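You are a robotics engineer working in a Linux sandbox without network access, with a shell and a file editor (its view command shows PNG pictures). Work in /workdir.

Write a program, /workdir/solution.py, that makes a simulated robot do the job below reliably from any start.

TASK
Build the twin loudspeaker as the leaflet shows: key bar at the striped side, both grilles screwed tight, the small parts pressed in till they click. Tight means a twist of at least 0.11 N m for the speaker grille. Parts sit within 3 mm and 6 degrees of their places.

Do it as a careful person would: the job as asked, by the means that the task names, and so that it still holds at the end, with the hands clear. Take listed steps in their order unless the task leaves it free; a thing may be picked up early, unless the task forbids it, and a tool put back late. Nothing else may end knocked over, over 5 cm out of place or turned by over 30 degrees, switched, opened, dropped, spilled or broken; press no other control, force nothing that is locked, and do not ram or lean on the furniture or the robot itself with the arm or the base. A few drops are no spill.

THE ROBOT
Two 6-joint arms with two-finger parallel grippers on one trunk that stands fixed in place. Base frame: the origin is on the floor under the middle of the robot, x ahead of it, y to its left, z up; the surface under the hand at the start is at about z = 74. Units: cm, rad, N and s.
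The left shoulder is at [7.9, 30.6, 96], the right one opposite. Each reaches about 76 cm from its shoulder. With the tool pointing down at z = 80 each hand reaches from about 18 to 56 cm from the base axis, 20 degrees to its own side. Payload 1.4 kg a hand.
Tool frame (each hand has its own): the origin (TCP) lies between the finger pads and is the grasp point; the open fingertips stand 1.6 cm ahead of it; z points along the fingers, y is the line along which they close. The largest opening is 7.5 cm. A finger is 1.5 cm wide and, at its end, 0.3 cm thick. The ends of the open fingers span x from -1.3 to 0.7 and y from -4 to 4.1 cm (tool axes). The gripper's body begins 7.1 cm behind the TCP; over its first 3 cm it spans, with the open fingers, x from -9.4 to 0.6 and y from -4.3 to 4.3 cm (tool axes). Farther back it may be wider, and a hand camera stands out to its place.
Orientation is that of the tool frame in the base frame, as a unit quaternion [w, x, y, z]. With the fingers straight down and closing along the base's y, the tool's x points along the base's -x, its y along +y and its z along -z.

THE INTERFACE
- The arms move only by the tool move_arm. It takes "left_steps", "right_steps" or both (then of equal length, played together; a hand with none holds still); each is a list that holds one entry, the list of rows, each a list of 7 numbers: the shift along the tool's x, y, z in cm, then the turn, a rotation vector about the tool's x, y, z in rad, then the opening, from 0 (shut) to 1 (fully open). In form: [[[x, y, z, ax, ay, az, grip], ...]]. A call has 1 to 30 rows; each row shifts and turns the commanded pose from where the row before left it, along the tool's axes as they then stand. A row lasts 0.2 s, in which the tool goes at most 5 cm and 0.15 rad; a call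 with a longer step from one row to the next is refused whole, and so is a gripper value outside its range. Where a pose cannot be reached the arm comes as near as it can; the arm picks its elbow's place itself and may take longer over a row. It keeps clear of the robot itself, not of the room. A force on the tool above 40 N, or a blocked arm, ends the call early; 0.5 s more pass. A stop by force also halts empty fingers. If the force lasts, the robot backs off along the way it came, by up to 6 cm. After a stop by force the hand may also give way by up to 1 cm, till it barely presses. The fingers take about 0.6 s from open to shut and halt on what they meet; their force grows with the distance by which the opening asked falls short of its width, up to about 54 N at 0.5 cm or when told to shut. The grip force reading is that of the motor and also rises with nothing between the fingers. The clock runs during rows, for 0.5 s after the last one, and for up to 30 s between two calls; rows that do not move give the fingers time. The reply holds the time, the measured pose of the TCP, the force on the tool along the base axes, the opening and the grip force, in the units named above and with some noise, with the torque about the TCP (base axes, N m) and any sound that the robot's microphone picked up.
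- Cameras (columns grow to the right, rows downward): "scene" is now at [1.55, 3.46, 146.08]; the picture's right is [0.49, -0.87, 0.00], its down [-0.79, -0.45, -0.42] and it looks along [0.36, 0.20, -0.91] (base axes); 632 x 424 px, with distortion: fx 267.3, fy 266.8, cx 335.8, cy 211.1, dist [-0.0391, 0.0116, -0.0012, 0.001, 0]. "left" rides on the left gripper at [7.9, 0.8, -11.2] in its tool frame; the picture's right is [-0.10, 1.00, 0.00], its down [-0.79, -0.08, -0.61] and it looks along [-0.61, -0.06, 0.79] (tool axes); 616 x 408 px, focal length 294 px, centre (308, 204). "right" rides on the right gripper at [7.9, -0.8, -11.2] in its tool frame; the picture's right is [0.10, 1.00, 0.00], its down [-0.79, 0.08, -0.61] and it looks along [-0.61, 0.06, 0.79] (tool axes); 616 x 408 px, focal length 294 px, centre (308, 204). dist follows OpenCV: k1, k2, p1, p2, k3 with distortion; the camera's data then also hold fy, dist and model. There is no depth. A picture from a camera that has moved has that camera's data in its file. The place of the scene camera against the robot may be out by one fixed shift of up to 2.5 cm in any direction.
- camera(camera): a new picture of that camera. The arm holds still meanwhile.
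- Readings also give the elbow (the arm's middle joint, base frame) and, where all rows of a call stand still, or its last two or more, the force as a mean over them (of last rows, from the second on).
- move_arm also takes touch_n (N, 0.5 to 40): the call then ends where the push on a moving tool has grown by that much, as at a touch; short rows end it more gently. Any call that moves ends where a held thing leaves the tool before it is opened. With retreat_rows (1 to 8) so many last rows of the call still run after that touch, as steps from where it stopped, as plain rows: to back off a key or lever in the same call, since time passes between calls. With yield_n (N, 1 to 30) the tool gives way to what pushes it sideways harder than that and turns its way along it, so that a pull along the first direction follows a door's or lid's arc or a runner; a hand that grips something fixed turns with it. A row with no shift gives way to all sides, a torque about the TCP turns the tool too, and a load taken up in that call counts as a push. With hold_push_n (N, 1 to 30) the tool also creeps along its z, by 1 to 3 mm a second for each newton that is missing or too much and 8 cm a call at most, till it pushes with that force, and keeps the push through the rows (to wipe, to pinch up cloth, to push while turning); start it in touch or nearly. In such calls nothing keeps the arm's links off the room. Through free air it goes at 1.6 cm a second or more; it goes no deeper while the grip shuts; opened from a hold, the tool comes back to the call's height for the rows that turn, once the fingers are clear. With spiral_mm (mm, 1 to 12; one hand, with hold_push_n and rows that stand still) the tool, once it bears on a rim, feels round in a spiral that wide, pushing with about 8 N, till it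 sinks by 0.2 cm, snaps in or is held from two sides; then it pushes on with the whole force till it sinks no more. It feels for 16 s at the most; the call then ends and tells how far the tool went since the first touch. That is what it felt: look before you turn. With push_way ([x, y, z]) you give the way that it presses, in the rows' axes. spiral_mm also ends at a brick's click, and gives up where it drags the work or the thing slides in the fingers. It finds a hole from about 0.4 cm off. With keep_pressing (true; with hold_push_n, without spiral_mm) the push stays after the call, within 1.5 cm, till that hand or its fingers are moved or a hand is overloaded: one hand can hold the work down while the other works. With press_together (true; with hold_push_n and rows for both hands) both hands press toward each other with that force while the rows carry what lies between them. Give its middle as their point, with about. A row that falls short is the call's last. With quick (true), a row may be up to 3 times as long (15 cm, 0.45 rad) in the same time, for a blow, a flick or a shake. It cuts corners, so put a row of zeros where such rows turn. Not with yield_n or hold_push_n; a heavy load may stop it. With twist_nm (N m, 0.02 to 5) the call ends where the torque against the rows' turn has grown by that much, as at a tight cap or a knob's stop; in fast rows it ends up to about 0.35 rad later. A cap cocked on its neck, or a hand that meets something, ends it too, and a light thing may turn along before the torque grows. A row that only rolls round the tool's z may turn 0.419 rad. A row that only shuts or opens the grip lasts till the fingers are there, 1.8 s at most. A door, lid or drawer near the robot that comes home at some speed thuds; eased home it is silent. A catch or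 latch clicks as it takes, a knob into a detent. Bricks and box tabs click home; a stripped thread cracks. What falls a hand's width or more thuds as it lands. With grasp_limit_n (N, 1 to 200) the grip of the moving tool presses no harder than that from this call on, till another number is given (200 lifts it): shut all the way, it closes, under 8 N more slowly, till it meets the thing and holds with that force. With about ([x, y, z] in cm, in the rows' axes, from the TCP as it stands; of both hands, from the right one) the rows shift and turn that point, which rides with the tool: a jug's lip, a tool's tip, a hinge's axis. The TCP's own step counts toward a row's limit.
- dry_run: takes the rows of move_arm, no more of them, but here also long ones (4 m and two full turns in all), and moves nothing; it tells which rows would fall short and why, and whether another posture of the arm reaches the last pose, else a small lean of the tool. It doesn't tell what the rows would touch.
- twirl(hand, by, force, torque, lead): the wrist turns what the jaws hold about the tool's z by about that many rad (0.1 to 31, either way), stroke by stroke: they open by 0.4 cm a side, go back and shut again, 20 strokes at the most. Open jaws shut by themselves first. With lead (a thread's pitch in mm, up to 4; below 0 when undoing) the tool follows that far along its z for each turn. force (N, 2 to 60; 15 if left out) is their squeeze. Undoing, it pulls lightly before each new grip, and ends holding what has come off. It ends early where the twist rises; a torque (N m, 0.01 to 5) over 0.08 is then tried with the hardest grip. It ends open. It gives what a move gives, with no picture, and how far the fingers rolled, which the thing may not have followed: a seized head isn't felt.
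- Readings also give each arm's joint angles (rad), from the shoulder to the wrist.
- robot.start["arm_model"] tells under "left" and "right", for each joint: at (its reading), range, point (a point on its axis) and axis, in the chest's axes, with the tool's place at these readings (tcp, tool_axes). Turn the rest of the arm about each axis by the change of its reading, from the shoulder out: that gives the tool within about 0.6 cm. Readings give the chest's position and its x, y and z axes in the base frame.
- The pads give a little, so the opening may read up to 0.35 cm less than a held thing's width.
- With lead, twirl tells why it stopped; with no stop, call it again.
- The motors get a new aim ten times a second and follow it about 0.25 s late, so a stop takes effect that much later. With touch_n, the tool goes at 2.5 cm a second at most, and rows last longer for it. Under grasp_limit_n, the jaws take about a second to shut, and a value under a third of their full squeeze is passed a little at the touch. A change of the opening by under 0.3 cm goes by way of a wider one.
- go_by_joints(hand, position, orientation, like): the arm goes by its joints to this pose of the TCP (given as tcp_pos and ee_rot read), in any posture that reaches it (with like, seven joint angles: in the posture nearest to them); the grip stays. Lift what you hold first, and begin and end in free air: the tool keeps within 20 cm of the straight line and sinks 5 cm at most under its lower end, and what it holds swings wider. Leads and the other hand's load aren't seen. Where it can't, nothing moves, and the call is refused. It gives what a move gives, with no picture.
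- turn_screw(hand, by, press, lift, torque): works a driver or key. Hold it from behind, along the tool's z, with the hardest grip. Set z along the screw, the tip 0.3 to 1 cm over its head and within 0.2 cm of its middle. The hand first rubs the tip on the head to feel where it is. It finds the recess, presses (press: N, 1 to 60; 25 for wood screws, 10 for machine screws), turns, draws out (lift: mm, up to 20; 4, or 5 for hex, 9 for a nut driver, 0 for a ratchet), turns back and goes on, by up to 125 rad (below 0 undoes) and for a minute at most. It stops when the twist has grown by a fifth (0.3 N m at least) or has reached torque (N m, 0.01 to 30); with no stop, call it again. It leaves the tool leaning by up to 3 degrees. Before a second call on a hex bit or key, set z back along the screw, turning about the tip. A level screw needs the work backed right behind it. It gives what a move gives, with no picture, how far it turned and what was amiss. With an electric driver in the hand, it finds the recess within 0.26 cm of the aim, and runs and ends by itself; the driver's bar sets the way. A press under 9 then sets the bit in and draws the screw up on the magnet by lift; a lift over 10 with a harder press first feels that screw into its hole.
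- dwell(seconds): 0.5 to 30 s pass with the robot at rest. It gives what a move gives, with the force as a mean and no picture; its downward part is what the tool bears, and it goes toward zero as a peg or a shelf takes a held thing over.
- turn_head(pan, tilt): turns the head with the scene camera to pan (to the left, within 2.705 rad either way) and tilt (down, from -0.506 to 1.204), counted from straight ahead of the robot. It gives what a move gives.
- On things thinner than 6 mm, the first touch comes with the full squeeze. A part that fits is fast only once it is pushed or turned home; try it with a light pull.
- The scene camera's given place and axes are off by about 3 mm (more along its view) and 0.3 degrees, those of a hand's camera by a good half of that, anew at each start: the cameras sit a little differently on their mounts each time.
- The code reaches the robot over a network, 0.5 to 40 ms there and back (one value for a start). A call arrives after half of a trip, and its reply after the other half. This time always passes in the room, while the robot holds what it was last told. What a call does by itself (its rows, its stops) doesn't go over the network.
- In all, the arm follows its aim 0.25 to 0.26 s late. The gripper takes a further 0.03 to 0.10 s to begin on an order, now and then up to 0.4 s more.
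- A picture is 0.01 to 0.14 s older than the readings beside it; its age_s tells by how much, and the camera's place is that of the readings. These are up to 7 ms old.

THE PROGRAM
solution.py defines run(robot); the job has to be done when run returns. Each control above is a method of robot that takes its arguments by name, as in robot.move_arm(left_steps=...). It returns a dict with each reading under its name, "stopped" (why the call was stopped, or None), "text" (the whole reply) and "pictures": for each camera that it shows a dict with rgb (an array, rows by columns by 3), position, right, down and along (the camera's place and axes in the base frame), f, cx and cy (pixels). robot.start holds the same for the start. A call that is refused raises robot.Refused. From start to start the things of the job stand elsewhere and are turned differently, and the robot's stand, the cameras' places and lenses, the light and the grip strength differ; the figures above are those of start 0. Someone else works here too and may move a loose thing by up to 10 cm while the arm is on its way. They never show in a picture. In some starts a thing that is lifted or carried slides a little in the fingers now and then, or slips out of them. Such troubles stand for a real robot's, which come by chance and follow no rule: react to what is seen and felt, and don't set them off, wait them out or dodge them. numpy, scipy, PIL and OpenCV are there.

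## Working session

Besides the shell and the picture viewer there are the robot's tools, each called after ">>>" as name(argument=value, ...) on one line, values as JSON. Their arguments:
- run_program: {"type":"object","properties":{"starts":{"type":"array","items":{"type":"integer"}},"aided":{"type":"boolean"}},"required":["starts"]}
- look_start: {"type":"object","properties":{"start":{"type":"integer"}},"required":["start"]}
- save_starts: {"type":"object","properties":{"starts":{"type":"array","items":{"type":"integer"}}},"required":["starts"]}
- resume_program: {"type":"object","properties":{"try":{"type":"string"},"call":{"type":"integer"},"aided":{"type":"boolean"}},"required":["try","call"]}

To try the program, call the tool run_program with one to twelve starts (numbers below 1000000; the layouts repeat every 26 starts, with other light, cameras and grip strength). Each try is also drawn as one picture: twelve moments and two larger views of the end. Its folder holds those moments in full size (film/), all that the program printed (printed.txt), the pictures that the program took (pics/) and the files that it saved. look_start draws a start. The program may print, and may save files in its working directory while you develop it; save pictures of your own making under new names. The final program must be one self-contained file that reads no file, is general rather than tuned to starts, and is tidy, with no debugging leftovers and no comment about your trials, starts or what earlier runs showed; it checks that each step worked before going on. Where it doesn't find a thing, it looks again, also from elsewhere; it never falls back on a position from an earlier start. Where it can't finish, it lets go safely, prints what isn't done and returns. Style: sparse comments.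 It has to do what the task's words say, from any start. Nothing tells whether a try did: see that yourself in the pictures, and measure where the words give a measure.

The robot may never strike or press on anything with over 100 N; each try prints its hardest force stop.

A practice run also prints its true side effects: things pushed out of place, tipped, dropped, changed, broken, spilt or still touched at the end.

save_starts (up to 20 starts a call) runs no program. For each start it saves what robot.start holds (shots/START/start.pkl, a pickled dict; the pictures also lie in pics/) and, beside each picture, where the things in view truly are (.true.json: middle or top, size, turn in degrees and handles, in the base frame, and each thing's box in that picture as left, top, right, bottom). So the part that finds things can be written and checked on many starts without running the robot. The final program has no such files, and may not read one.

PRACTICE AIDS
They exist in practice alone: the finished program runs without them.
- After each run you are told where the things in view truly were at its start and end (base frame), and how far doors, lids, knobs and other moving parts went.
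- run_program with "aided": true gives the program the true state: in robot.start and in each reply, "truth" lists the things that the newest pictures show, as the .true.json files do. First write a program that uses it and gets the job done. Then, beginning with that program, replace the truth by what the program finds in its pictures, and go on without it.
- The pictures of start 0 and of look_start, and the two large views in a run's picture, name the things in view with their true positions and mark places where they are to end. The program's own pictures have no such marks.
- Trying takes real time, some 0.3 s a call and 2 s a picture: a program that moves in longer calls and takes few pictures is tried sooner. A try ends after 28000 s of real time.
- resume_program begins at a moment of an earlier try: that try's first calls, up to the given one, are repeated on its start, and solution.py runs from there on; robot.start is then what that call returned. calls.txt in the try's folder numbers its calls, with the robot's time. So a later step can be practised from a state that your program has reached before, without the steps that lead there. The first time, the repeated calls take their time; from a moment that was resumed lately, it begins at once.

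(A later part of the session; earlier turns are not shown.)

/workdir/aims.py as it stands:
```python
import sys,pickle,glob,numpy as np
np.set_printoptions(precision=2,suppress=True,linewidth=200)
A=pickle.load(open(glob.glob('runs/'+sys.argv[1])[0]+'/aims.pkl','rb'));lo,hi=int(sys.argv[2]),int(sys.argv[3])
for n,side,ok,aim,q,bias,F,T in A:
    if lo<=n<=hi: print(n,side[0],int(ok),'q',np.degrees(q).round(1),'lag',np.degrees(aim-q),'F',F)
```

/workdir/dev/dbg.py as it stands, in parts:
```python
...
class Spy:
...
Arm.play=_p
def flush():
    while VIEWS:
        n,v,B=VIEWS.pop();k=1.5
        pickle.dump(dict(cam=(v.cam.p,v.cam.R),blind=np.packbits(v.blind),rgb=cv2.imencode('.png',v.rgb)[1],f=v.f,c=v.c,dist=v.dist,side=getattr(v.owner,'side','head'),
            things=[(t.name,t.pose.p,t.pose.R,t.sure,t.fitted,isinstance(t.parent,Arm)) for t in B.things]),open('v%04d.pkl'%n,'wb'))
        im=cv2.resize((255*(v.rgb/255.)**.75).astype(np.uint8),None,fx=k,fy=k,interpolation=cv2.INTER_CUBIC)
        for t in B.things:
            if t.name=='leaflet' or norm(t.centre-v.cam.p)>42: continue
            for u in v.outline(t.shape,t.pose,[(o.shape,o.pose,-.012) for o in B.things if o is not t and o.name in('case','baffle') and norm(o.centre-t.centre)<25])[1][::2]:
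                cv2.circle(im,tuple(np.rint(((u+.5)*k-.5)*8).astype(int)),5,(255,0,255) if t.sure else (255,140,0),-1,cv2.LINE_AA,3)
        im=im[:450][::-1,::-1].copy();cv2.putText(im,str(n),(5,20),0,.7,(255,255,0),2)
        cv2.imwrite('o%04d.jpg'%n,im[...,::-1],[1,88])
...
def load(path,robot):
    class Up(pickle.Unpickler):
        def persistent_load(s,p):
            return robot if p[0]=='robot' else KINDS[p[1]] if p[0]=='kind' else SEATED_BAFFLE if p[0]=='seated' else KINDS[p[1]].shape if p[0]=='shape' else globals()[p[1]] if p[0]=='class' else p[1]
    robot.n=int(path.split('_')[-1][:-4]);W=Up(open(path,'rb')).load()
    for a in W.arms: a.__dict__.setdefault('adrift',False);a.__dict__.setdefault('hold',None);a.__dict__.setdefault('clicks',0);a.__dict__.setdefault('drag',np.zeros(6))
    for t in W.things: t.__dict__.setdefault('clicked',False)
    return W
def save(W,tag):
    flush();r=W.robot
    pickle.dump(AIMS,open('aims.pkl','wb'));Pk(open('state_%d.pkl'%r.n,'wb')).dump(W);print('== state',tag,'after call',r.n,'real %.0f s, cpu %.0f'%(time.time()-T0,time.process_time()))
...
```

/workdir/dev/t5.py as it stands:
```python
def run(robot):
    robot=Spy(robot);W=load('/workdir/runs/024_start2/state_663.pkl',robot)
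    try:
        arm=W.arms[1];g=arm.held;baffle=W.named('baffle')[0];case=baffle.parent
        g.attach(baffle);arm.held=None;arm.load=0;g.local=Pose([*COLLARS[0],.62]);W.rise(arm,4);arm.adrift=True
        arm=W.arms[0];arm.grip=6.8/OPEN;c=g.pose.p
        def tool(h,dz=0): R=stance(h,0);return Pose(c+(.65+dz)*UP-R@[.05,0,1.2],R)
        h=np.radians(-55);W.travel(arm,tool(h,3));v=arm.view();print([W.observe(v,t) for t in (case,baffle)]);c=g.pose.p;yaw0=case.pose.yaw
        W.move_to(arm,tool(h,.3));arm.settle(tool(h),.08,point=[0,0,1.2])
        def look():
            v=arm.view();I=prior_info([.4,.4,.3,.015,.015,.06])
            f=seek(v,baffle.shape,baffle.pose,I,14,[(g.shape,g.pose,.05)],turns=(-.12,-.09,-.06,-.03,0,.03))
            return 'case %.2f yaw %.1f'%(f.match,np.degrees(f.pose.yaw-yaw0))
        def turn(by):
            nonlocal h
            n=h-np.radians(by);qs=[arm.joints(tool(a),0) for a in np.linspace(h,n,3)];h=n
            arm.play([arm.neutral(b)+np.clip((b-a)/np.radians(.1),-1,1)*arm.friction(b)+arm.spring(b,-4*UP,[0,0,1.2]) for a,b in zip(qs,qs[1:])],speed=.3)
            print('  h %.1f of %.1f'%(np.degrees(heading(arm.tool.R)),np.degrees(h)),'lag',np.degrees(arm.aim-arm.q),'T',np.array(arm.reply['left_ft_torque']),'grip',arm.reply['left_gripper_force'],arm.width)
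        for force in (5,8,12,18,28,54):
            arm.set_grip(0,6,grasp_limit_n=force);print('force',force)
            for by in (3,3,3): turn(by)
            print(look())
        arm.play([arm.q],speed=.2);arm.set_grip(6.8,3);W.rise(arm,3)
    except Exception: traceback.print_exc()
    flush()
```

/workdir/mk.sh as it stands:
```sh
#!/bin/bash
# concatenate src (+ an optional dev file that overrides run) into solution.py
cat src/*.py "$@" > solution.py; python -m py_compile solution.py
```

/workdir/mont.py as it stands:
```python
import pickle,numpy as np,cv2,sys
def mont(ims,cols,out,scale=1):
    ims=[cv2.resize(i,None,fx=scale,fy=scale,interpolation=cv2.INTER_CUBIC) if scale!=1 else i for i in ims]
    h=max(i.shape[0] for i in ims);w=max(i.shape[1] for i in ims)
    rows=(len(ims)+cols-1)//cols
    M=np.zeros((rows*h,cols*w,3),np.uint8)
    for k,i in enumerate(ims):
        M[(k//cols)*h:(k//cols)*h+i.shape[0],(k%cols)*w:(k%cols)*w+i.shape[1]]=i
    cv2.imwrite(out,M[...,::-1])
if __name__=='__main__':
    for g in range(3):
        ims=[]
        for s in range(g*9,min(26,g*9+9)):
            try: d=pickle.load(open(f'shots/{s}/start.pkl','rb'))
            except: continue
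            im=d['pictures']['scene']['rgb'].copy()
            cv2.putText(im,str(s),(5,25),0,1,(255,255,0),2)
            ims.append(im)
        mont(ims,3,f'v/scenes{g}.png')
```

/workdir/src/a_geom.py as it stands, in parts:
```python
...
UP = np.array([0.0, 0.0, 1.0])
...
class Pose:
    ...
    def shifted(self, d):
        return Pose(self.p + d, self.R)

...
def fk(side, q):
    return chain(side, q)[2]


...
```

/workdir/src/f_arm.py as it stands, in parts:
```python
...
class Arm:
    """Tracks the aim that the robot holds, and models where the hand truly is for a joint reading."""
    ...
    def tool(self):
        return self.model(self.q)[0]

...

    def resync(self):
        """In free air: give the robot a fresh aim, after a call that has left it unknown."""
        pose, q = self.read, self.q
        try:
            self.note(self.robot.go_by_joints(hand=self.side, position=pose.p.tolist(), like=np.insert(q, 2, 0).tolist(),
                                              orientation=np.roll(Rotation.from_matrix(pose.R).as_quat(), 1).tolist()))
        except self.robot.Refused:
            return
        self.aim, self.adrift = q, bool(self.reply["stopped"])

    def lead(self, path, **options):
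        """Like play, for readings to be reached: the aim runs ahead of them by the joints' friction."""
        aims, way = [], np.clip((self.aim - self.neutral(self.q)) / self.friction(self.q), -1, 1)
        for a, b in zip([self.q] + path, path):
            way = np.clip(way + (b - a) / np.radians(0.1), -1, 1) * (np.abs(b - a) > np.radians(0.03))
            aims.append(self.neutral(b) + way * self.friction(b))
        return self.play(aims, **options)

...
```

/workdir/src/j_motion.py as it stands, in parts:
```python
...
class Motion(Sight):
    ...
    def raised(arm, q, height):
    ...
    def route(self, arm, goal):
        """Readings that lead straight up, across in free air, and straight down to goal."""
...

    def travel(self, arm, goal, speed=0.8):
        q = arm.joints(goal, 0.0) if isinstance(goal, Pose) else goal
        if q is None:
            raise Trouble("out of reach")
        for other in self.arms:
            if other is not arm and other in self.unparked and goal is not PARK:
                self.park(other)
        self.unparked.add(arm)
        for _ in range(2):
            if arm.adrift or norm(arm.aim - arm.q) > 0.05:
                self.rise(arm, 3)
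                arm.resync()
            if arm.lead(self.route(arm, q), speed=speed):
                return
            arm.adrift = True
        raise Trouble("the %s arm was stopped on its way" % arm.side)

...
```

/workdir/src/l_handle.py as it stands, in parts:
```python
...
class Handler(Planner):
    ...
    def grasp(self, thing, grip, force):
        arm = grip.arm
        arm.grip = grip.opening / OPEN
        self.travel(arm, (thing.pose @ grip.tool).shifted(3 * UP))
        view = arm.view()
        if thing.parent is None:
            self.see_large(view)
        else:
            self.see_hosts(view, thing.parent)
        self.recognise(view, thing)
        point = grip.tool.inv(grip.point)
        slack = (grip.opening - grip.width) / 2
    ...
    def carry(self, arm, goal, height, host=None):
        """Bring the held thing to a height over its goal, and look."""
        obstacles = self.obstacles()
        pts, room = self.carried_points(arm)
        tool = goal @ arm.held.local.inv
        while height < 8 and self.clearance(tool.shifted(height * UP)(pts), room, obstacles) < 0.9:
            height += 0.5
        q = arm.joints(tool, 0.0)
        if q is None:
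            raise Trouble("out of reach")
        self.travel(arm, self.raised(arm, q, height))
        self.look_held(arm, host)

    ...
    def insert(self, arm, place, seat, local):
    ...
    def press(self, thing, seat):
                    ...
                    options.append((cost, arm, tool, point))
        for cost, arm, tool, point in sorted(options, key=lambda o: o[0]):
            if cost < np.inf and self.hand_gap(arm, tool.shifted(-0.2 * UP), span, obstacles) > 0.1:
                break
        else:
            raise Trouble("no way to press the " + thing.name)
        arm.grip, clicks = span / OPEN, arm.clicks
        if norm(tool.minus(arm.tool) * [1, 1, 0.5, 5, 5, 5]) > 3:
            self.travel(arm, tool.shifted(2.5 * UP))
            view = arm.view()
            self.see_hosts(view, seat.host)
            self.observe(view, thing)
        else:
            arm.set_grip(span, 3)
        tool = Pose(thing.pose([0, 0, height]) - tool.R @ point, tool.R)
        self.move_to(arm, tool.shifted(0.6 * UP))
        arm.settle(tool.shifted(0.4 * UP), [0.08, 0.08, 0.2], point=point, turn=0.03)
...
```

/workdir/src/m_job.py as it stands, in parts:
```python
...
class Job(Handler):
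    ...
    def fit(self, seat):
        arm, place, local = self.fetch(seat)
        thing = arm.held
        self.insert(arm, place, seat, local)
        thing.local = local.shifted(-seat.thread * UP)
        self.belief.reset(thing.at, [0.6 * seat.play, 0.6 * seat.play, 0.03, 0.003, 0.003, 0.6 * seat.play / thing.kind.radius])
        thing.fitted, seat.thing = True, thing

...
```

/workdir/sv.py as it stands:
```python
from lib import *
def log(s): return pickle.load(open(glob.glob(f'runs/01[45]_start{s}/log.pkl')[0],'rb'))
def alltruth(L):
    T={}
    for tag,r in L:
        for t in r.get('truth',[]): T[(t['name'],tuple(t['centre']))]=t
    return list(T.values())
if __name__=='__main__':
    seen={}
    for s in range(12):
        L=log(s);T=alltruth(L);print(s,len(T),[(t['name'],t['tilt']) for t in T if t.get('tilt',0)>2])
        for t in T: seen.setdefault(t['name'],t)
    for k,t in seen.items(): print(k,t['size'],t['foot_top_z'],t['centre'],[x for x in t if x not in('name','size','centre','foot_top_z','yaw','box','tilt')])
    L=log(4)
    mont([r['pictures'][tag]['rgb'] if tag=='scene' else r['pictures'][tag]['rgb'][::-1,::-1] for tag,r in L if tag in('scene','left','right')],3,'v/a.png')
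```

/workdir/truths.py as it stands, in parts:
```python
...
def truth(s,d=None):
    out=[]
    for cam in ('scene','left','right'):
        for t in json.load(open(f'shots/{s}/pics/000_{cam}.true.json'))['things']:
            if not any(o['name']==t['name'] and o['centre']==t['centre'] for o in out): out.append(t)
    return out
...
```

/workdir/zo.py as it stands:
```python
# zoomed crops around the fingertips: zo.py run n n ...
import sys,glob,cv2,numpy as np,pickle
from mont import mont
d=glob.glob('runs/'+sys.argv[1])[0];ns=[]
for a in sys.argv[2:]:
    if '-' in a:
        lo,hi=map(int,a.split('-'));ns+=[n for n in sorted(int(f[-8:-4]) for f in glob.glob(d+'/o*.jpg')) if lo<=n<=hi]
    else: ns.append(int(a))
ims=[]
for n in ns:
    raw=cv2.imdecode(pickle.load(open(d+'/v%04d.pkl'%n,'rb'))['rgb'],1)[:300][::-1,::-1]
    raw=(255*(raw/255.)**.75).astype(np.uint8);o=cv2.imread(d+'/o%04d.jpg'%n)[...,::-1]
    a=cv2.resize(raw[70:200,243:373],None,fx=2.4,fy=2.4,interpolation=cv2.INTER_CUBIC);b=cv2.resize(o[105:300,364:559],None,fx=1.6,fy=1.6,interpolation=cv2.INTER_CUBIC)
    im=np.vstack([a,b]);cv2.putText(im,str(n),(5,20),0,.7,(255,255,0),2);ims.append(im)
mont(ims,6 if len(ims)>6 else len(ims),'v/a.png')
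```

```bash
cd /workdir; cat > sub.py <<'EOF'
def sub(path, a, b, n=1):
    import glob
    path=glob.glob('/workdir/src/'+path+'*')[0] if '/' not in path else path
    s=open(path).read()
    assert s.count(a)>=1, (path, a)
    assert n==0 or s.count(a)==n, (path, a, s.count(a))
    open(path,'w').write(s.replace(a,b))
EOF
python - <<'EOF'
import sys;sys.path.insert(0,'/workdir')
from sub import sub
sub('f_','''    def resync(self):
        """In free air: give the robot a fresh aim, after a call that has left it unknown."""
        pose, q = self.read, self.q
''','''    def resync(self, q):
        """In free air: give the robot its aim anew. The rows' sum drifts, and some stops leave it unknown."""
        pose = fk(self.side, q)
''')
sub('j_','''                arm.resync()
            if arm.lead(self.route(arm, q), speed=speed):
                return
''','''                arm.resync(arm.q)
            if arm.lead(self.route(arm, q), speed=speed):
                return arm.resync(arm.aim) if exact else None
''')
sub('j_','def travel(self, arm, goal, speed=0.8):','def travel(self, arm, goal, exact=False, speed=0.8):')
sub('l_','self.travel(arm, (thing.pose @ grip.tool).shifted(3 * UP))','self.travel(arm, (thing.pose @ grip.tool).shifted(3 * UP), True)')
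sub('l_','self.travel(arm, self.raised(arm, q, height))','self.travel(arm, self.raised(arm, q, height), True)')
sub('l_','self.travel(arm, tool.shifted(2.5 * UP))','self.travel(arm, tool.shifted(2.5 * UP), True)')
s=open('/workdir/dev/dbg.py').read()
s=s.replace('''def flush():''','''_rs=Arm.resync
def _r(self,q):
    a=self.q.copy();_rs(self,q);AIMS.append((self.robot.n,self.side,2,self.aim.copy(),self.q.copy(),self.bias.copy(),self.force.copy(),np.array(self.reply[self.side+'_ft_torque'])))
Arm.resync=_r
def flush():''',1)
open('/workdir/dev/dbg.py','w').write(s)
EOF
cat > dev/t3.py <<'EOF'
def run(robot):
    robot=Spy(robot);W=load('/workdir/runs/027_start2/state_805.pkl',robot)
    try:
        for a in W.arms: a.bias[:]=0;a.drag[:]=0;a.adrift=True
        for seat in W.plan[14:]:
            W.fit(seat);save(W,seat.name)
    except Exception: traceback.print_exc();save(W,'failed')
    flush()
EOF
./mk.sh dev/dbg.py dev/t3.py; tail -1 runs/027_start2/calls.txt; python - <<'EOF'
L=open('/workdir/runs/027_start2/calls.txt').read().split('\n')
print([l for l in L if l.startswith(('804 ','805 ','806 '))])
EOF
```

```text
835 1092.2 s move_arm
['804 1061.0 s move_arm', '805 1061.0 s camera', '806 1067.5 s move_arm']
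```

>>> resume_program(try="027_start2", call=805)

```text
start 2: the program ran to its end; ended at 1211 s after 141 calls; force stops 0; side effects: none; picture: runs/028_start2/film.png
truly, at the start (base frame, cm): speaker case middle [53.0, 5.0, 76.5], turned -90.0 degrees; battery pack middle [49.7, 24.8, 74.9], turned 36.0 degrees; amplifier board middle [41.2, 11.5, 74.7], turned 88.0 degrees; damping pad middle [49.3, 33.1, 75.0], turned -110.0 degrees; damping pad middle [35.6, 50.0, 75.0], turned 114.0 degrees; baffle plate middle [36.3, 29.5, 74.7], turned -88.0 degrees; speaker driver middle [32.8, -38.4, 75.5], turned 23.0 degrees; speaker driver middle [40.9, -0.9, 75.5], turned 115.0 degrees; radio module middle [45.7, -35.0, 74.7], turned -166.0 degrees; push rivet middle [57.1, 19.6, 75.0], turned 84.0 degrees; push rivet middle [39.9, -15.6, 75.0], turned -84.0 degrees; push rivet middle [34.4, 9.7, 75.0], turned -67.0 degrees; push rivet middle [44.0, -18.9, 75.0], turned 152.0 degrees; speaker grille middle [40.8, -26.9, 74.6], turned -134.0 degrees; speaker grille middle [45.0, -52.5, 74.6], turned -105.0 degrees; tweeter middle [61.1, -34.0, 75.1], turned 28.0 degrees
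truly, at the end (base frame, cm): speaker case middle [37.5, 9.5, 76.5], turned 1.0 degrees; battery pack middle [32.6, 8.1, 75.5], turned 1.0 degrees; baffle plate middle [37.5, 9.5, 79.1], turned 1.0 degrees; push rivet middle [27.5, 13.8, 78.6], turned 60.0 degrees; push rivet middle [47.3, 14.0, 78.6], turned -35.0 degrees; push rivet middle [27.6, 5.0, 78.6], turned -78.0 degrees; push rivet middle [47.4, 5.2, 78.6], turned 178.0 degrees; speaker grille middle [31.1, 10.7, 79.6], turned 100.0 degrees; speaker grille middle [43.9, 10.8, 79.6], turned 153.0 degrees; tweeter middle [37.4, 12.8, 78.8], turned 88.0 degrees; bass tube middle [37.5, 9.0, 77.8], turned -174.0 degrees; red button middle [43.7, -10.3, 74.8], turned 41.0 degrees; yellow button middle [36.0, -8.9, 74.8], turned -78.0 degrees; volume knob middle [63.0, -7.2, 75.1], turned 16.0 degrees
7  0.82] 908
  lowered [-0.22 -0.45  9.86] [-0.58 -0.61  0.77] to 3.600000000000001 909
   hosts [match 0.71 of 188, match 0.93 of 192] [3, 3]   held match 0.84 of 59 0 [ 0.55 -0.01  2.54] [-0.86 -0.23 59.24] 910
  blocked [-0.04  0.2  10.19] [-0.63 -0.68  0.75] 910
   hosts [match 0.63 of 225, match 0.93 of 199] [5, 2]   held match 0.80 of 69 0 [ 0.55 -0.01  2.54] [-0.75 -0.01 58.56] 917
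   hosts [match 0.69 of 195, match 0.93 of 193] [2, 3]   held match 0.82 of 69 0 [ 0.54 -0.01  2.55] [-0.76 -0.44 59.15] 920
  aligned [-0.51 -0.72 14.2 ] [-0.46 -0.82  0.66] 920
  lowered [ 0.44 -0.56  9.53] [-0.41 -0.82  0.61] to 3.600000000000001 921
   hosts [match 0.70 of 180, match 0.93 of 193] [4, 2]   held match 0.84 of 59 0 [ 0.54 -0.01  2.55] [-0.73 -0.59 59.12] 922
  blocked [ 0.17  0.23 10.16] [-0.37 -0.93  0.65] 922
   hosts [match 0.62 of 228, match 0.92 of 195] [6, 2]   held match 0.83 of 69 0 [ 0.53 -0.01  2.56] [-0.54 -0.7  58.8 ] 925
  aligned [ 0.09  0.93 13.22] [-0.16 -0.94  0.35] 925
  lowered [1.42 1.73 5.79] [-0.11 -1.04  0.35] to 3.600000000000001 926
  down [1.02 1.04 1.47] [-0.38 -0.84  0.35] 927
  bore 3 [0.54 0.6  1.03] [-2.5 -4.1  2.8] 928
   hosts [match 0.64 of 246, match 0.95 of 169] [1, 2]  seated? [match 0.86 of 71, match 0.85 of 71] [0, 1] [array([ 0.3,  1.2,  0.2,  0.2,  0.2, -0. ]), array([ 0.1,  0.7,  0.6, -0.2,  0.1,  0. ])] 933
  #939 move_arm heard: snap
  pressed 2 [ 0.47 -0.27  0.16] [2.9 2.2 2.2] 939
   hosts [match 0.61 of 253, match 0.95 of 128] [1, 6]  seated? [match 0.90 of 60, match 0.89 of 62] [1, 3] [array([ 1.4,  2.3, -2.4,  0.2, -0.2, -0. ]), array([ 0.8,  1.3, -1.4, -0.2,  0.1, -0. ])] 942
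== state tweeter after call 942 real 751 s, cpu 8
search ['knob'] survey [0]
Traceback (most recent call last):
  File "solution.py", line 2657, in run
    W.fit(seat);save(W,seat.name)
    ~~~~~^^^^^^
  File "solution.py", line 2530, in fit
    arm, place, local = self.fetch(seat)
                        ~~~~~~~~~~^^^^^^
  File "solution.py", line 2513, in fetch
    self.search([seat.name])
    ~~~~~~~~~~~^^^^^^^^^^^^^
  File "solution.py", line 2432, in search
    self.inspect()
    ~~~~~~~~~~~~^^
  File "solution.py", line 1788, in inspect
    view = self.look_at(np.mean(near + [spot], 0), 20 if before else 26, before, thing)
  File "solution.py", line 1658, in look_at
    raise Trouble("no way to look at %.0f, %.0f" % tuple(point[:2]))
<run_path>.Trouble: no way to look at 92, 60
== state failed after call 946 real 761 s, cpu 12
```

```bash
cd /workdir; head -40 runs/028_start2/printed.txt | cut -c1-220; python aims.py 028_start2 806 850 | cut -c1-110; python zo.py 028_start2 850-942
```

```text
fit tube at 64.3, -44.0 right pitch 33 cost 1.7 short 0.3
  grip miss [ 0.35 -0.07  0.49]  width 2.55 of 2.7 21.6 829
   hosts [match 0.77 of 212, match 0.88 of 340] [3, 8]   held match 0.75 of 103 3 [1.64 0.   3.82] [-0.17  0.18 65.73] 833
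   hosts [match 0.81 of 215, match 0.88 of 338] [1, 5]   held match 0.73 of 103 1 [1.63 0.01 3.84] [ 0.3   0.56 65.23] 839
  aligned [-0.1   0.42 29.72] [-0.08  0.53 -0.64] 839
  lowered [ 1.78  1.34 21.62] [-0.09  0.38 -0.76] to 20.5 840
  down [2.59 2.16 3.13] [ 0.17 -0.01 -0.17] 842
  bore 3 [2.13 1.76 2.69] [-1.2 -0.2  3.6] 843
   hosts [match 0.80 of 239, match 0.86 of 345] [3, 6]  seated? [match 0.79 of 80, match 0.77 of 80] [3, 2] [array([ 1.9,  1.8,  0.1, -0.7, -1. , -0. ]), array([ 0.7,  0.7,  0.8, -0.8, -0. , -0. ])] 848
  #852 move_arm heard: snap
   hosts [match 0.70 of 290, match 0.91 of 324] [2, 7]  seated? [match 0.86 of 62, match 0.85 of 62] [0, 1] [array([ 0. , -0.7,  0.2, -1.7,  0. ,  0. ]), array([ 0.1,  0.2, -0.1, -0.5,  0.1,  0. ])] 855
== state tube after call 855 real 649 s, cpu 4
fit tweeter at 60.7, -33.3 right pitch 18 cost 0.7 short 0.2
  grip miss [ 0.2  -0.75 -0.56]  width 2.59 of 2.7 21.7 871
   hosts [match 0.58 of 224, match 0.90 of 146] [2, 23]   held match 0.85 of 69 11 [0.55 0.   2.55] [ 0.06 -0.61 58.63] 875
   hosts [match 0.63 of 229, match 0.93 of 188] [3, 6]   held match 0.81 of 69 0 [ 0.54 -0.    2.56] [-0.5  -0.3  60.13] 885
   hosts [match 0.68 of 204, match 0.93 of 189] [1, 6]   held match 0.82 of 69 0 [ 0.53 -0.    2.57] [-0.44 -0.51 60.27] 894
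  aligned [-0.42 -0.46 13.03] [-0.33 -0.57  0.93] 900
  lowered [0.57 1.01 7.63] [-0.34 -0.55  0.94] to 3.600000000000001 901
   hosts [match 0.71 of 186, match 0.93 of 195] [1, 4]   held match 0.83 of 59 1 [ 0.56 -0.01  2.52] [-0.6  -0.53 59.33] 902
  blocked [1.06 1.51 8.64] [-0.28 -0.81  0.88] 902
   hosts [match 0.65 of 217, match 0.93 of 193] [1, 4]   held match 0.82 of 69 0 [ 0.54 -0.01  2.54] [-0.6  -0.37 59.28] 908
  aligned [-0.2   0.3  14.13] [-0.36 -0.67  0.82] 908
  lowered [-0.22 -0.45  9.86] [-0.58 -0.61  0.77] to 3.600000000000001 909
   hosts [match 0.71 of 188, match 0.93 of 192] [3, 3]   held match 0.84 of 59 0 [ 0.55 -0.01  2.54] [-0.86 -0.23 59.24] 910
  blocked [-0.04  0.2  10.19] [-0.63 -0.68  0.75] 910
   hosts [match 0.63 of 225, match 0.93 of 199] [5, 2]   held match 0.80 of 69 0 [ 0.55 -0.01  2.54] [-0.75 -0.01 58.56] 917
   hosts [match 0.69 of 195, match 0.93 of 193] [2, 3]   held match 0.82 of 69 0 [ 0.54 -0.01  2.55] [-0.76 -0.44 59.15] 920
  aligned [-0.51 -0.72 14.2 ] [-0.46 -0.82  0.66] 920
  lowered [ 0.44 -0.56  9.53] [-0.41 -0.82  0.61] to 3.600000000000001 921
   hosts [match 0.70 of 180, match 0.93 of 193] [4, 2]   held match 0.84 of 59 0 [ 0.54 -0.01  2.55] [-0.73 -0.59 59.12] 922
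  blocked [ 0.17  0.23 10.16] [-0.37 -0.93  0.65] 922
   hosts [match 0.62 of 228, match 0.92 of 195] [6, 2]   held match 0.83 of 69 0 [ 0.53 -0.01  2.56] [-0.54 -0.7  58.8 ] 925
  aligned [ 0.09  0.93 13.22] [-0.16 -0.94  0.35] 925
  lowered [1.42 1.73 5.79] [-0.11 -1.04  0.35] to 3.600000000000001 926
  down [1.02 1.04 1.47] [-0.38 -0.84  0.35] 927
  bore 3 [0.54 0.6  1.03] [-2.5 -4.1  2.8] 928
   hosts [match 0.64 of 246, match 0.95 of 169] [1, 2]  seated? [match 0.86 of 71, match 0.85 of 71] [0, 1] [array([ 0.3,  1.2,  0.2,  0.2,  0.2, -0. ]), array([ 0.1,  0.7,  0.6, -0.2,  0.1,  0. ])] 933
  #939 move_arm heard: snap
  pressed 2 [ 0.47 -0.27  0.16] [2.9 2.2 2.2] 939
806 l 1 q [ 32.4  41.4  74.3  59.7  87.6 -52.1] lag [ 0.07 -1.72  0.83 -0.31  0.05 -0.04] F [-1.3  0.5 -1.7]
807 l 2 q [ 32.5  41.5  74.4  59.5  87.6 -52.1] lag [-0.06 -0.09 -0.08  0.17 -0.01  0.07] F [ 1.4 -0.6  1.1]
808 l 1 q [-85.7 -11.6  91.8  79.9  90.3   0.1] lag [-0.36 -0.2   0.18  0.55  0.03  0.17] F [-1.7  2.5  4.6]
809 r 1 q [-84.5 -13.1  88.5  81.8  89.9   0.6] lag [-0.76 -1.11  1.95 -1.06  0.06 -0.24] F [ 1.1 -2.6  3.2]
810 r 2 q [-84.4 -13.   88.4  81.8  90.    0.7] lag [-0.1  -0.05  0.06 -0.04 -0.06 -0.06] F [ 0.1 -0.3 -1. ]
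811 r 1 q [-14.2  62.2  52.3  31.   90.1  -1.7] lag [ 0.03  0.62  0.59 -0.19 -0.02 -0.1 ] F [ 6.7 -2.3  0.8]
812 r 2 q [-14.2  62.2  52.7  30.9  90.1  -1.7] lag [-0.03  0.58  0.18 -0.08 -0.04 -0.05] F [ 1.1 -0.4  1.3]
814 r 1 q [-14.1  63.8  55.3  26.4  90.1  -1.7] lag [ 0.08  1.16 -0.39  0.18 -0.01 -0.12] F [ 0.6 -0.5  1.5]
815 r 1 q [-14.2  64.4  55.3  26.   90.1  -2. ] lag [ 0.14  0.84 -0.11 -0.48  0.05 -0.25] F [-6.1  1.1  2.1]
816 r 1 q [-14.2  64.3  55.2  25.8  90.1  -1.5] lag [-0.   -1.19  0.06 -0.4  -0.03  0.14] F [ 1.8 -0.3 -2.1]
817 r 1 q [-14.2  63.7  55.5  25.7  90.2  -1.6] lag [-0.01 -0.8  -0.32  0.51 -0.07 -0.34] F [ 6.9 -1.3 -1. ]
818 r 1 q [-14.1  63.9  55.5  25.8  90.2  -1.8] lag [-0.05  0.98 -0.09  0.02 -0.03  0.1 ] F [-4.4  1.5  2. ]
820 r 1 q [-14.1  64.5  55.6  25.6  90.   -1.7] lag [ 0.01  0.58  0.19 -0.75 -0.32 -0.02] F [-0.2  0.4  0.7]
821 r 1 q [-14.2  64.3  55.4  25.6  89.9  -1.7] lag [ 0.06 -1.29  0.2  -0.05  0.    0.46] F [ 8.6 -3.9 -3.1]
822 r 1 q [-14.2  63.7  55.6  25.5  90.   -1.3] lag [-0.   -0.92 -0.11  0.06 -0.16  0.27] F [-2.6  0.8 -1.3]
823 r 1 q [-14.3  63.8  55.7  25.5  89.6  -1.6] lag [ 0.12  1.09 -0.14  0.02 -0.03 -0.3 ] F [ 2.9 -0.6 -0.2]
824 r 1 q [-14.2  63.9  55.9  25.3  89.7  -1.8] lag [-0.09  1.13 -0.29  0.14 -0.06 -0.2 ] F [1.5 0.  2.2]
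825 r 1 q [-14.2  63.9  55.9  25.3  89.9  -1.8] lag [ 0.03  0.24  0.   -0.59  0.24 -0.07] F [-8.   1.6  0.3]
827 r 1 q [-14.2  63.9  55.9  24.8  89.9  -1.4] lag [-0.03 -0.09  0.19 -0.4   0.03  0.08] F [-2.7  0.6 -0.5]
828 r 1 q [-14.2  63.9  56.   25.   89.9  -1.5] lag [ 0.01 -0.08 -0.05  0.39  0.   -0.4 ] F [ 4.9 -1.4 -0.4]
830 r 1 q [-14.2  62.5  56.2  26.6  90.   -1.7] lag [-0.05 -1.11 -0.26  0.23 -0.06 -0.14] F [ 2.1 -0.3 -2.6]
831 r 1 q [51.2 34.2 94.2 16.4 89.4 -1.7] lag [ 0.02  0.65  0.73 -0.6  -0.04 -0.04] F [0.7 1.  2.4]
832 r 2 q [51.2 34.3 94.4 16.2 89.4 -1.7] lag [-0.02  0.58  0.48 -0.37 -0.05 -0.06] F [ 0.3 -0.7  2.1]
834 r 1 q [51.3 34.7 96.2 14.  89.3 -1.6] lag [ 0.07  0.56  0.58 -0.76 -0.28 -0.04] F [ 0.1 -0.1  1.8]
835 r 1 q [51.3 35.3 96.2 13.7 89.4 -1.3] lag [ 0.03  0.52  0.08 -0.76 -0.14  0.6 ] F [-3.6 -3.7  1.2]
836 r 1 q [51.3 35.1 96.2 13.5 89.3 -0.4] lag [-0.03 -0.77 -0.   -0.06  0.02  0.19] F [ 3.2  7.  -2.4]
837 r 1 q [51.3 35.2 96.3 13.8 89.4 -1. ] lag [ 0.02 -0.38 -0.07  0.2  -0.03 -0.32] F [ 0.9  0.3 -0.8]
838 r 1 q [51.3 35.2 96.3 13.6 89.4 -0.9] lag [ 0.01 -0.17 -0.04 -0.46 -0.05 -0.16] F [ 1.3  0.3 -1.3]
840 r 1 q [51.3 36.4 96.3 12.3 89.6 -0.9] lag [ 0.05  0.75 -0.17  0.1   0.21  0.  ] F [-0.4 -0.3  1.4]
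841 r 1 q [51.2 37.9 97.9  9.  89.3 -1.5] lag [ 0.11  0.53  0.68 -0.78 -0.19 -0.42] F [-2.  -2.5  2.1]
842 r 1 q [51.3 38.4 97.9  8.2 89.3 -1.5] lag [ 0.02  0.93  0.   -0.6  -0.08 -0.05] F [ 0.1 -0.1  3.8]
843 r 1 q [51.2 38.4 97.9  8.3 89.3 -1.5] lag [ 0.01  1.29  0.8   1.74  0.11 -0.08] F [-1.2 -0.2  3.6]
844 r 1 q [51.2 38.3 97.9  8.3 89.3 -1.6] lag [ 0.02  0.05  0.03 -0.01  0.    0.05] F [ 0.1  0.4 -0.8]
846 r 1 q [51.2 36.8 97.7  9.7 89.2 -1.5] lag [ 0.02 -0.98  0.21  0.09  0.04 -0.  ] F [ 2.   2.9 -2.9]
847 r 1 q [51.2 35.4 96.7 12.5 89.2 -1.5] lag [ 0.01 -0.99 -0.42  0.25  0.02 -0.05] F [-1.1 -1.  -3.8]
850 r 1 q [51.3 49.8 69.3 40.9 89.4 -1.9] lag [ 0.11  0.82 -0.63  0.71  0.3  -0.06] F [-0.4 -0.2  0.6]
```

View /workdir/v/a.png

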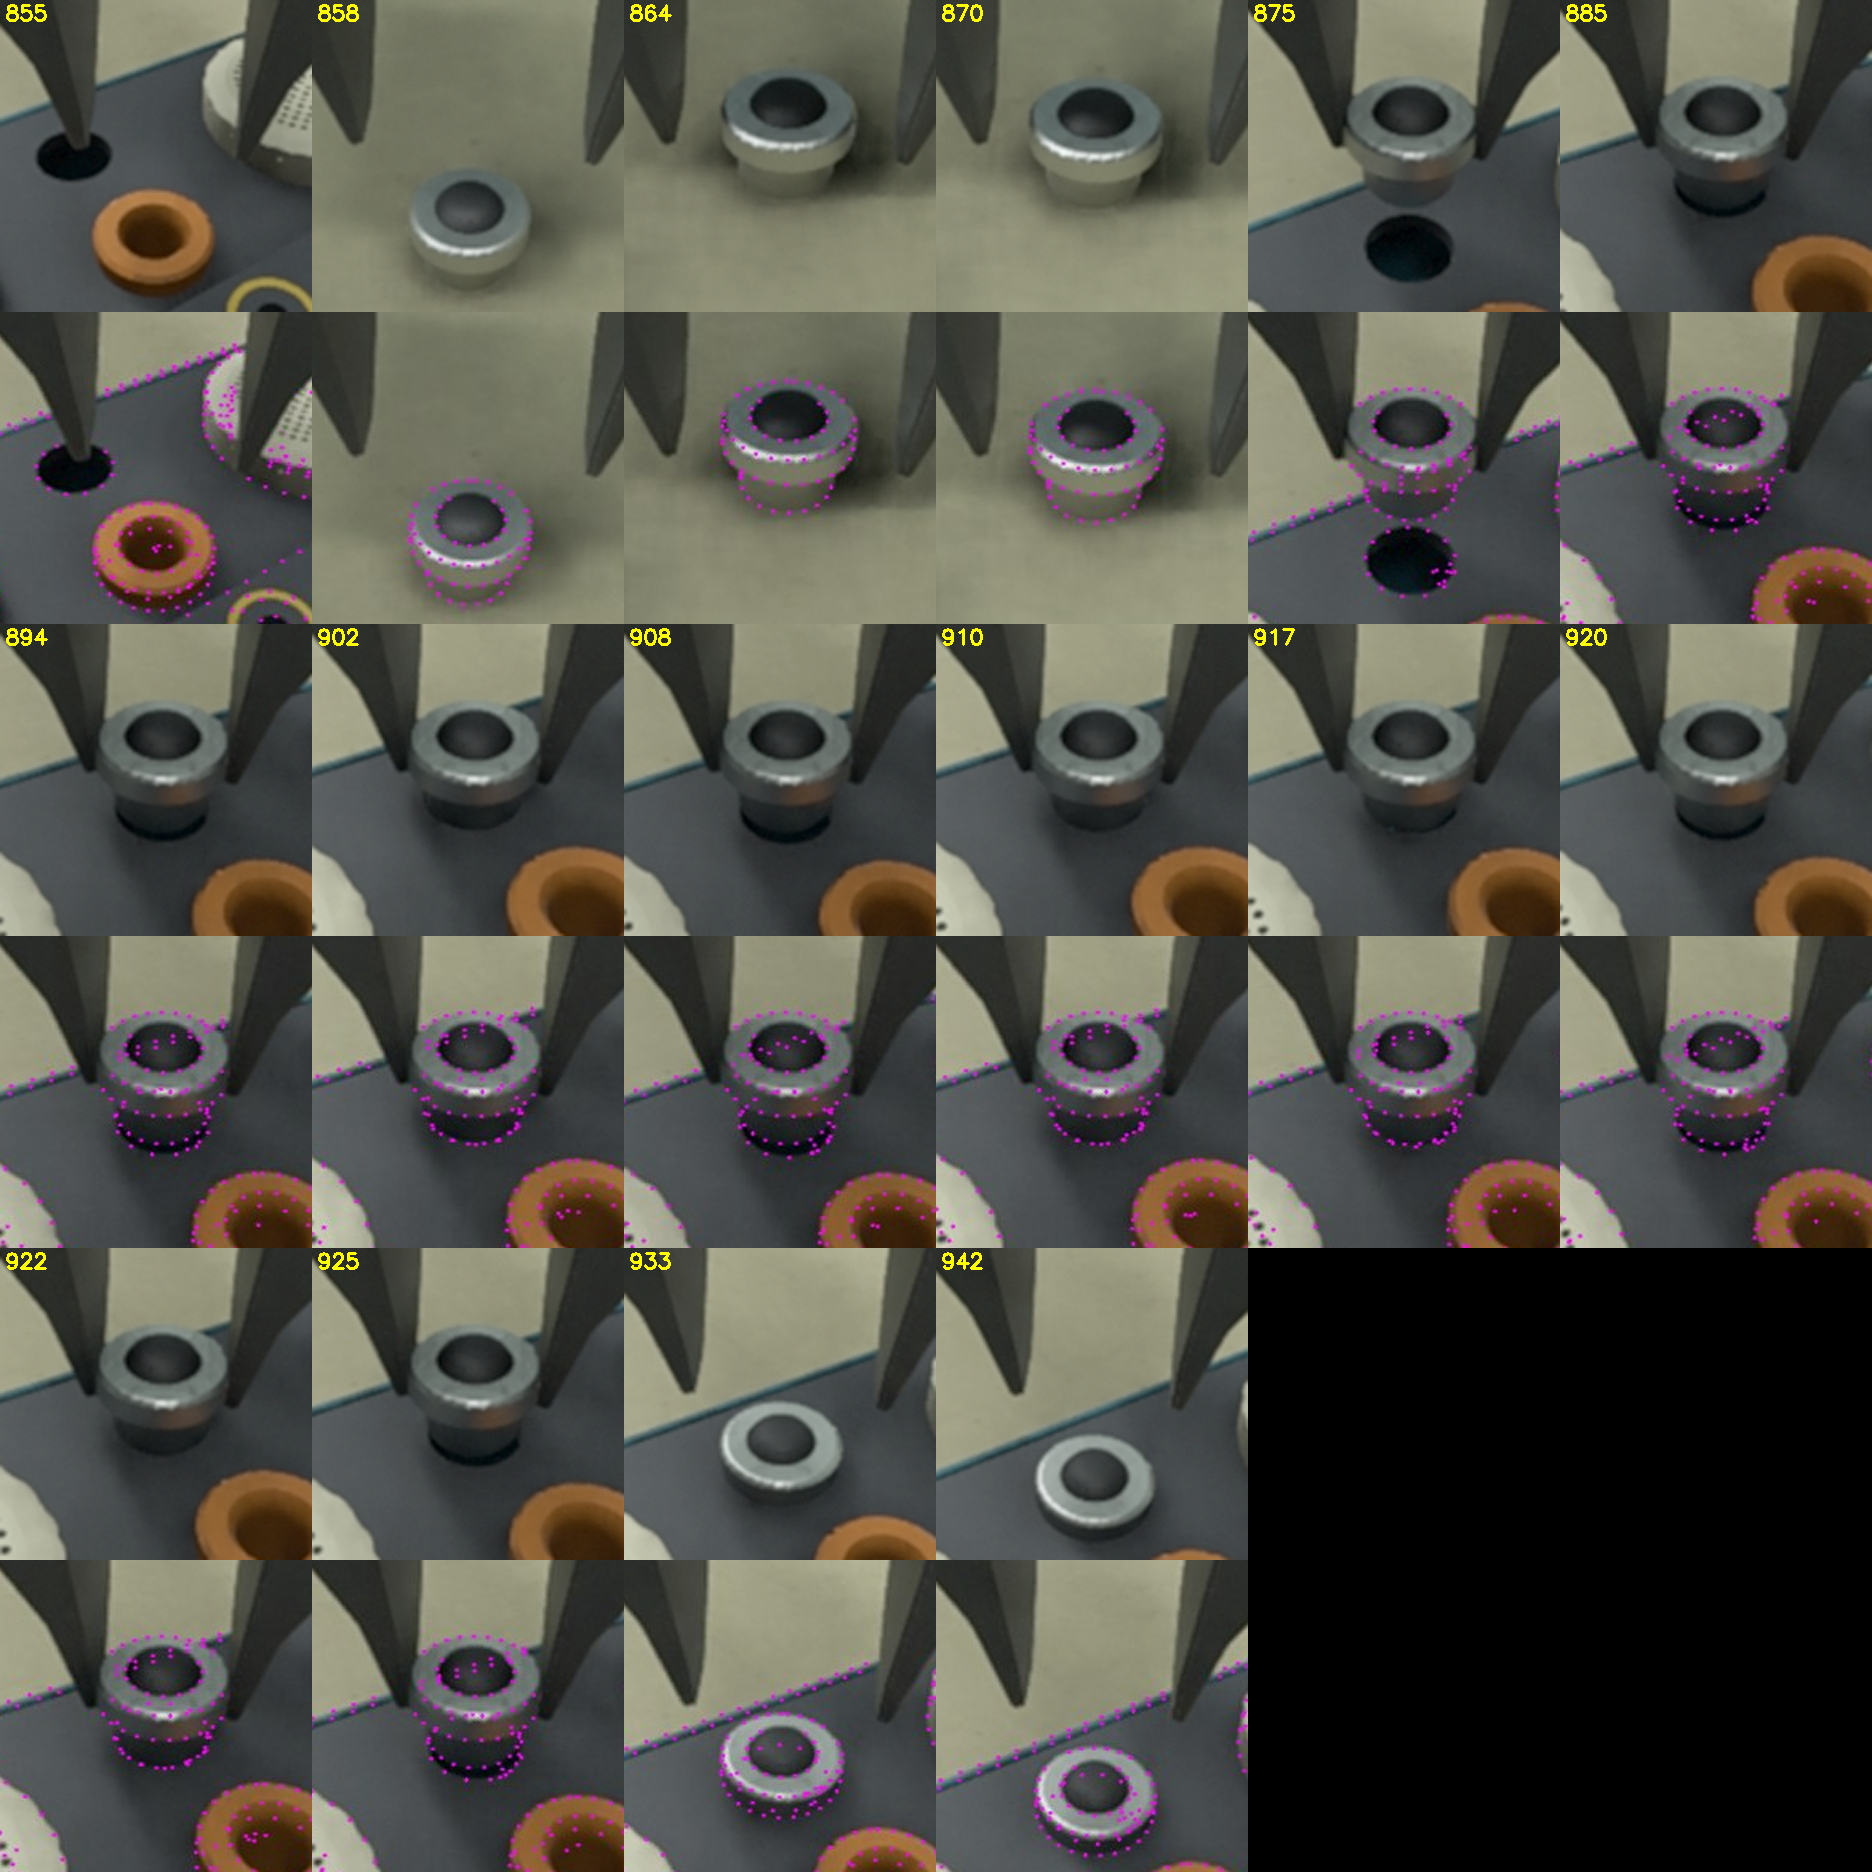

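```bash
cd /workdir; cat truths.py | head -40; cat p1.py; ls shots | tr '\n' ' '; ls runs | tr '\n' ' '
```

```text
import json,numpy as np
def truth(s,d=None):
    out=[]
    for cam in ('scene','left','right'):
        for t in json.load(open(f'shots/{s}/pics/000_{cam}.true.json'))['things']:
            if not any(o['name']==t['name'] and o['centre']==t['centre'] for o in out): out.append(t)
    return out
if __name__=='__main__':
  for s in range(26):
    T=truth(s)
    far=sorted([(round(min(np.hypot(t['centre'][0]-6,t['centre'][1]-y) for y in (30,-30))),t['name'].split()[-1]) for t in T])[::-1][:3]
    c=[t for t in T if t['name']=='speaker case']
    print(s,len(T),c and (c[0]['centre'][:2],c[0]['yaw']),[(t['name'],t['tilt'],t['centre'][2]) for t in T if t.get('tilt',0)>2 ],far)
  print(set(t['name'] for s in range(26) for t in truth(s)))
from sv import *
from col2 import NAME
class Fake:
    def __init__(s,L): s.start=L[0][1]
def world(s):
    L=log(s);W=Job(Fake(L));r=[r for tag,r in L if tag=='scene'][2]
    for a in W.arms: a.note(L[2][1])
    v=W.head.view(r['pictures']['scene']);W.find_table(v);W.find_leaflet(v);W.find_large(v)
    for g in W.find_small(v,W.things,200,False): W.note_down(v,g.name,g.pose,.3)
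    return W
def pick(W,t,g): W._t=t
def set_down(W,g,p): W._t.local=p.pose
def insert(W,g,p,seat):
    t=W._t;t.parent=seat.host;t.local=seat.host.pose.inv@p.pose;t.fitted=True
    print('     -> az %.0f open %.1f/%.1f  %.1fs'%(np.degrees(wrap(heading(p.pose.R@g.tool.R)-bearing(g.arm,p.pose.p)[0])),g.opening-g.width,p.opening-g.width,time.time()-T[0]));T[0]=time.time()
Job.pick,Job.set_down,Job.insert=pick,set_down,insert
T=[0]
if __name__=='__main__':
  for s in map(int,sys.argv[1:]):
    W=world(s);print('=====',s,W.named('case'),np.degrees(W.named('case')[0].pose.yaw));T[0]=time.time()
    W.bring_case();print('%.1fs'%(time.time()-T[0]));T[0]=time.time()
    for seat in W.seats():
        if any(not t.fitted for t in W.named(seat.name)):
            try: W.fit(seat)
            except Trouble as e: print('TROUBLE',seat.name,e)
0 1 10 11 12 13 14 15 16 17 18 19 2 20 21 22 23 24 25 3 4 5 6 7 8 9 002_start1 004_start16 005_start0 006_start0 007_start19 008_start20 008_start25 009_start0 010_start0 011_start0 012_start1 013_start2 013_start8 014_start0 014_start1 014_start10 014_start11 014_start2 014_start3 014_start4 014_start5 014_start6 014_start7 014_start8 014_start9 015_start2 015_start4 016_start1 016_start2 016_start3 016_start8 017_start2 018_start2 019_start2 020_start2 021_start2 022_start2 023_start2 024_start2 025_start2 026_start2 027_start2 028_start2 
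```

```bash
cd /workdir; python - <<'EOF'
from truths import *
for s in range(26):
    T=truth(s);o=[]
    for t in T:
        c=t['centre'];r,y=min((np.hypot(c[0]-6,c[1]-y),y) for y in (30,-30))
        b=np.degrees(np.arctan2(c[1]-y,c[0]-6))
        if r>64.5: o.append('%s r%.1f rel%.0f'%(t['name'].split()[-1],r,(t['yaw']-b+90)%180-90))
    print(s,len(T),o,[(t['name'],t['tilt']) for t in T if t.get('tilt',0)>2])
EOF
python -c "
import json;print(json.load(open('/workdir/shots/0/pics/000_scene.true.json'))['things'][:2])"
```

```text
0 16 [] []
1 16 ['driver r67.0 rel-16'] []
2 16 [] []
3 16 ['board r65.2 rel65', 'grille r67.0 rel10'] []
4 16 ['pack r68.4 rel-43', 'module r72.4 rel7', 'tweeter r65.7 rel-3'] []
5 16 ['driver r65.8 rel66', 'button r65.0 rel-47'] [('tweeter', 3)]
6 16 [] []
7 16 [] []
8 16 [] []
9 16 ['pack r64.8 rel-78', 'pad r65.3 rel31', 'driver r74.3 rel-49', 'tweeter r66.2 rel56'] [('radio module', 38)]
10 16 ['module r67.0 rel-75', 'tweeter r65.3 rel-59'] []
11 16 ['driver r68.5 rel17', 'rivet r66.8 rel-58'] []
12 16 ['module r71.8 rel-40'] []
13 16 ['driver r72.3 rel-89'] []
14 16 [] []
15 16 [] []
16 16 [] []
17 16 ['tweeter r64.5 rel68'] []
18 16 ['pad r72.3 rel46'] []
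19 16 ['driver r67.9 rel77'] []
20 16 [] []
21 16 [] []
22 16 ['board r64.8 rel-66', 'pad r69.2 rel-58', 'module r65.5 rel-33', 'rivet r71.5 rel9'] []
23 16 [] []
24 16 ['rivet r66.6 rel76'] []
25 16 ['pad r73.6 rel8'] []
[{'name': 'speaker case', 'centre': [40.6, 34.0, 76.5], 'size': [22.6, 11.6, 5.0], 'yaw': -96.0, 'tilt': 0, 'foot_top_z': [74.0, 79.0], 'box': [269, 128, 348, 195]}, {'name': 'battery pack', 'centre': [52.7, 60.6, 74.9], 'size': [7.0, 3.7, 1.8], 'yaw': -41.0, 'tilt': 0, 'foot_top_z': [74.0, 75.8]}]
```

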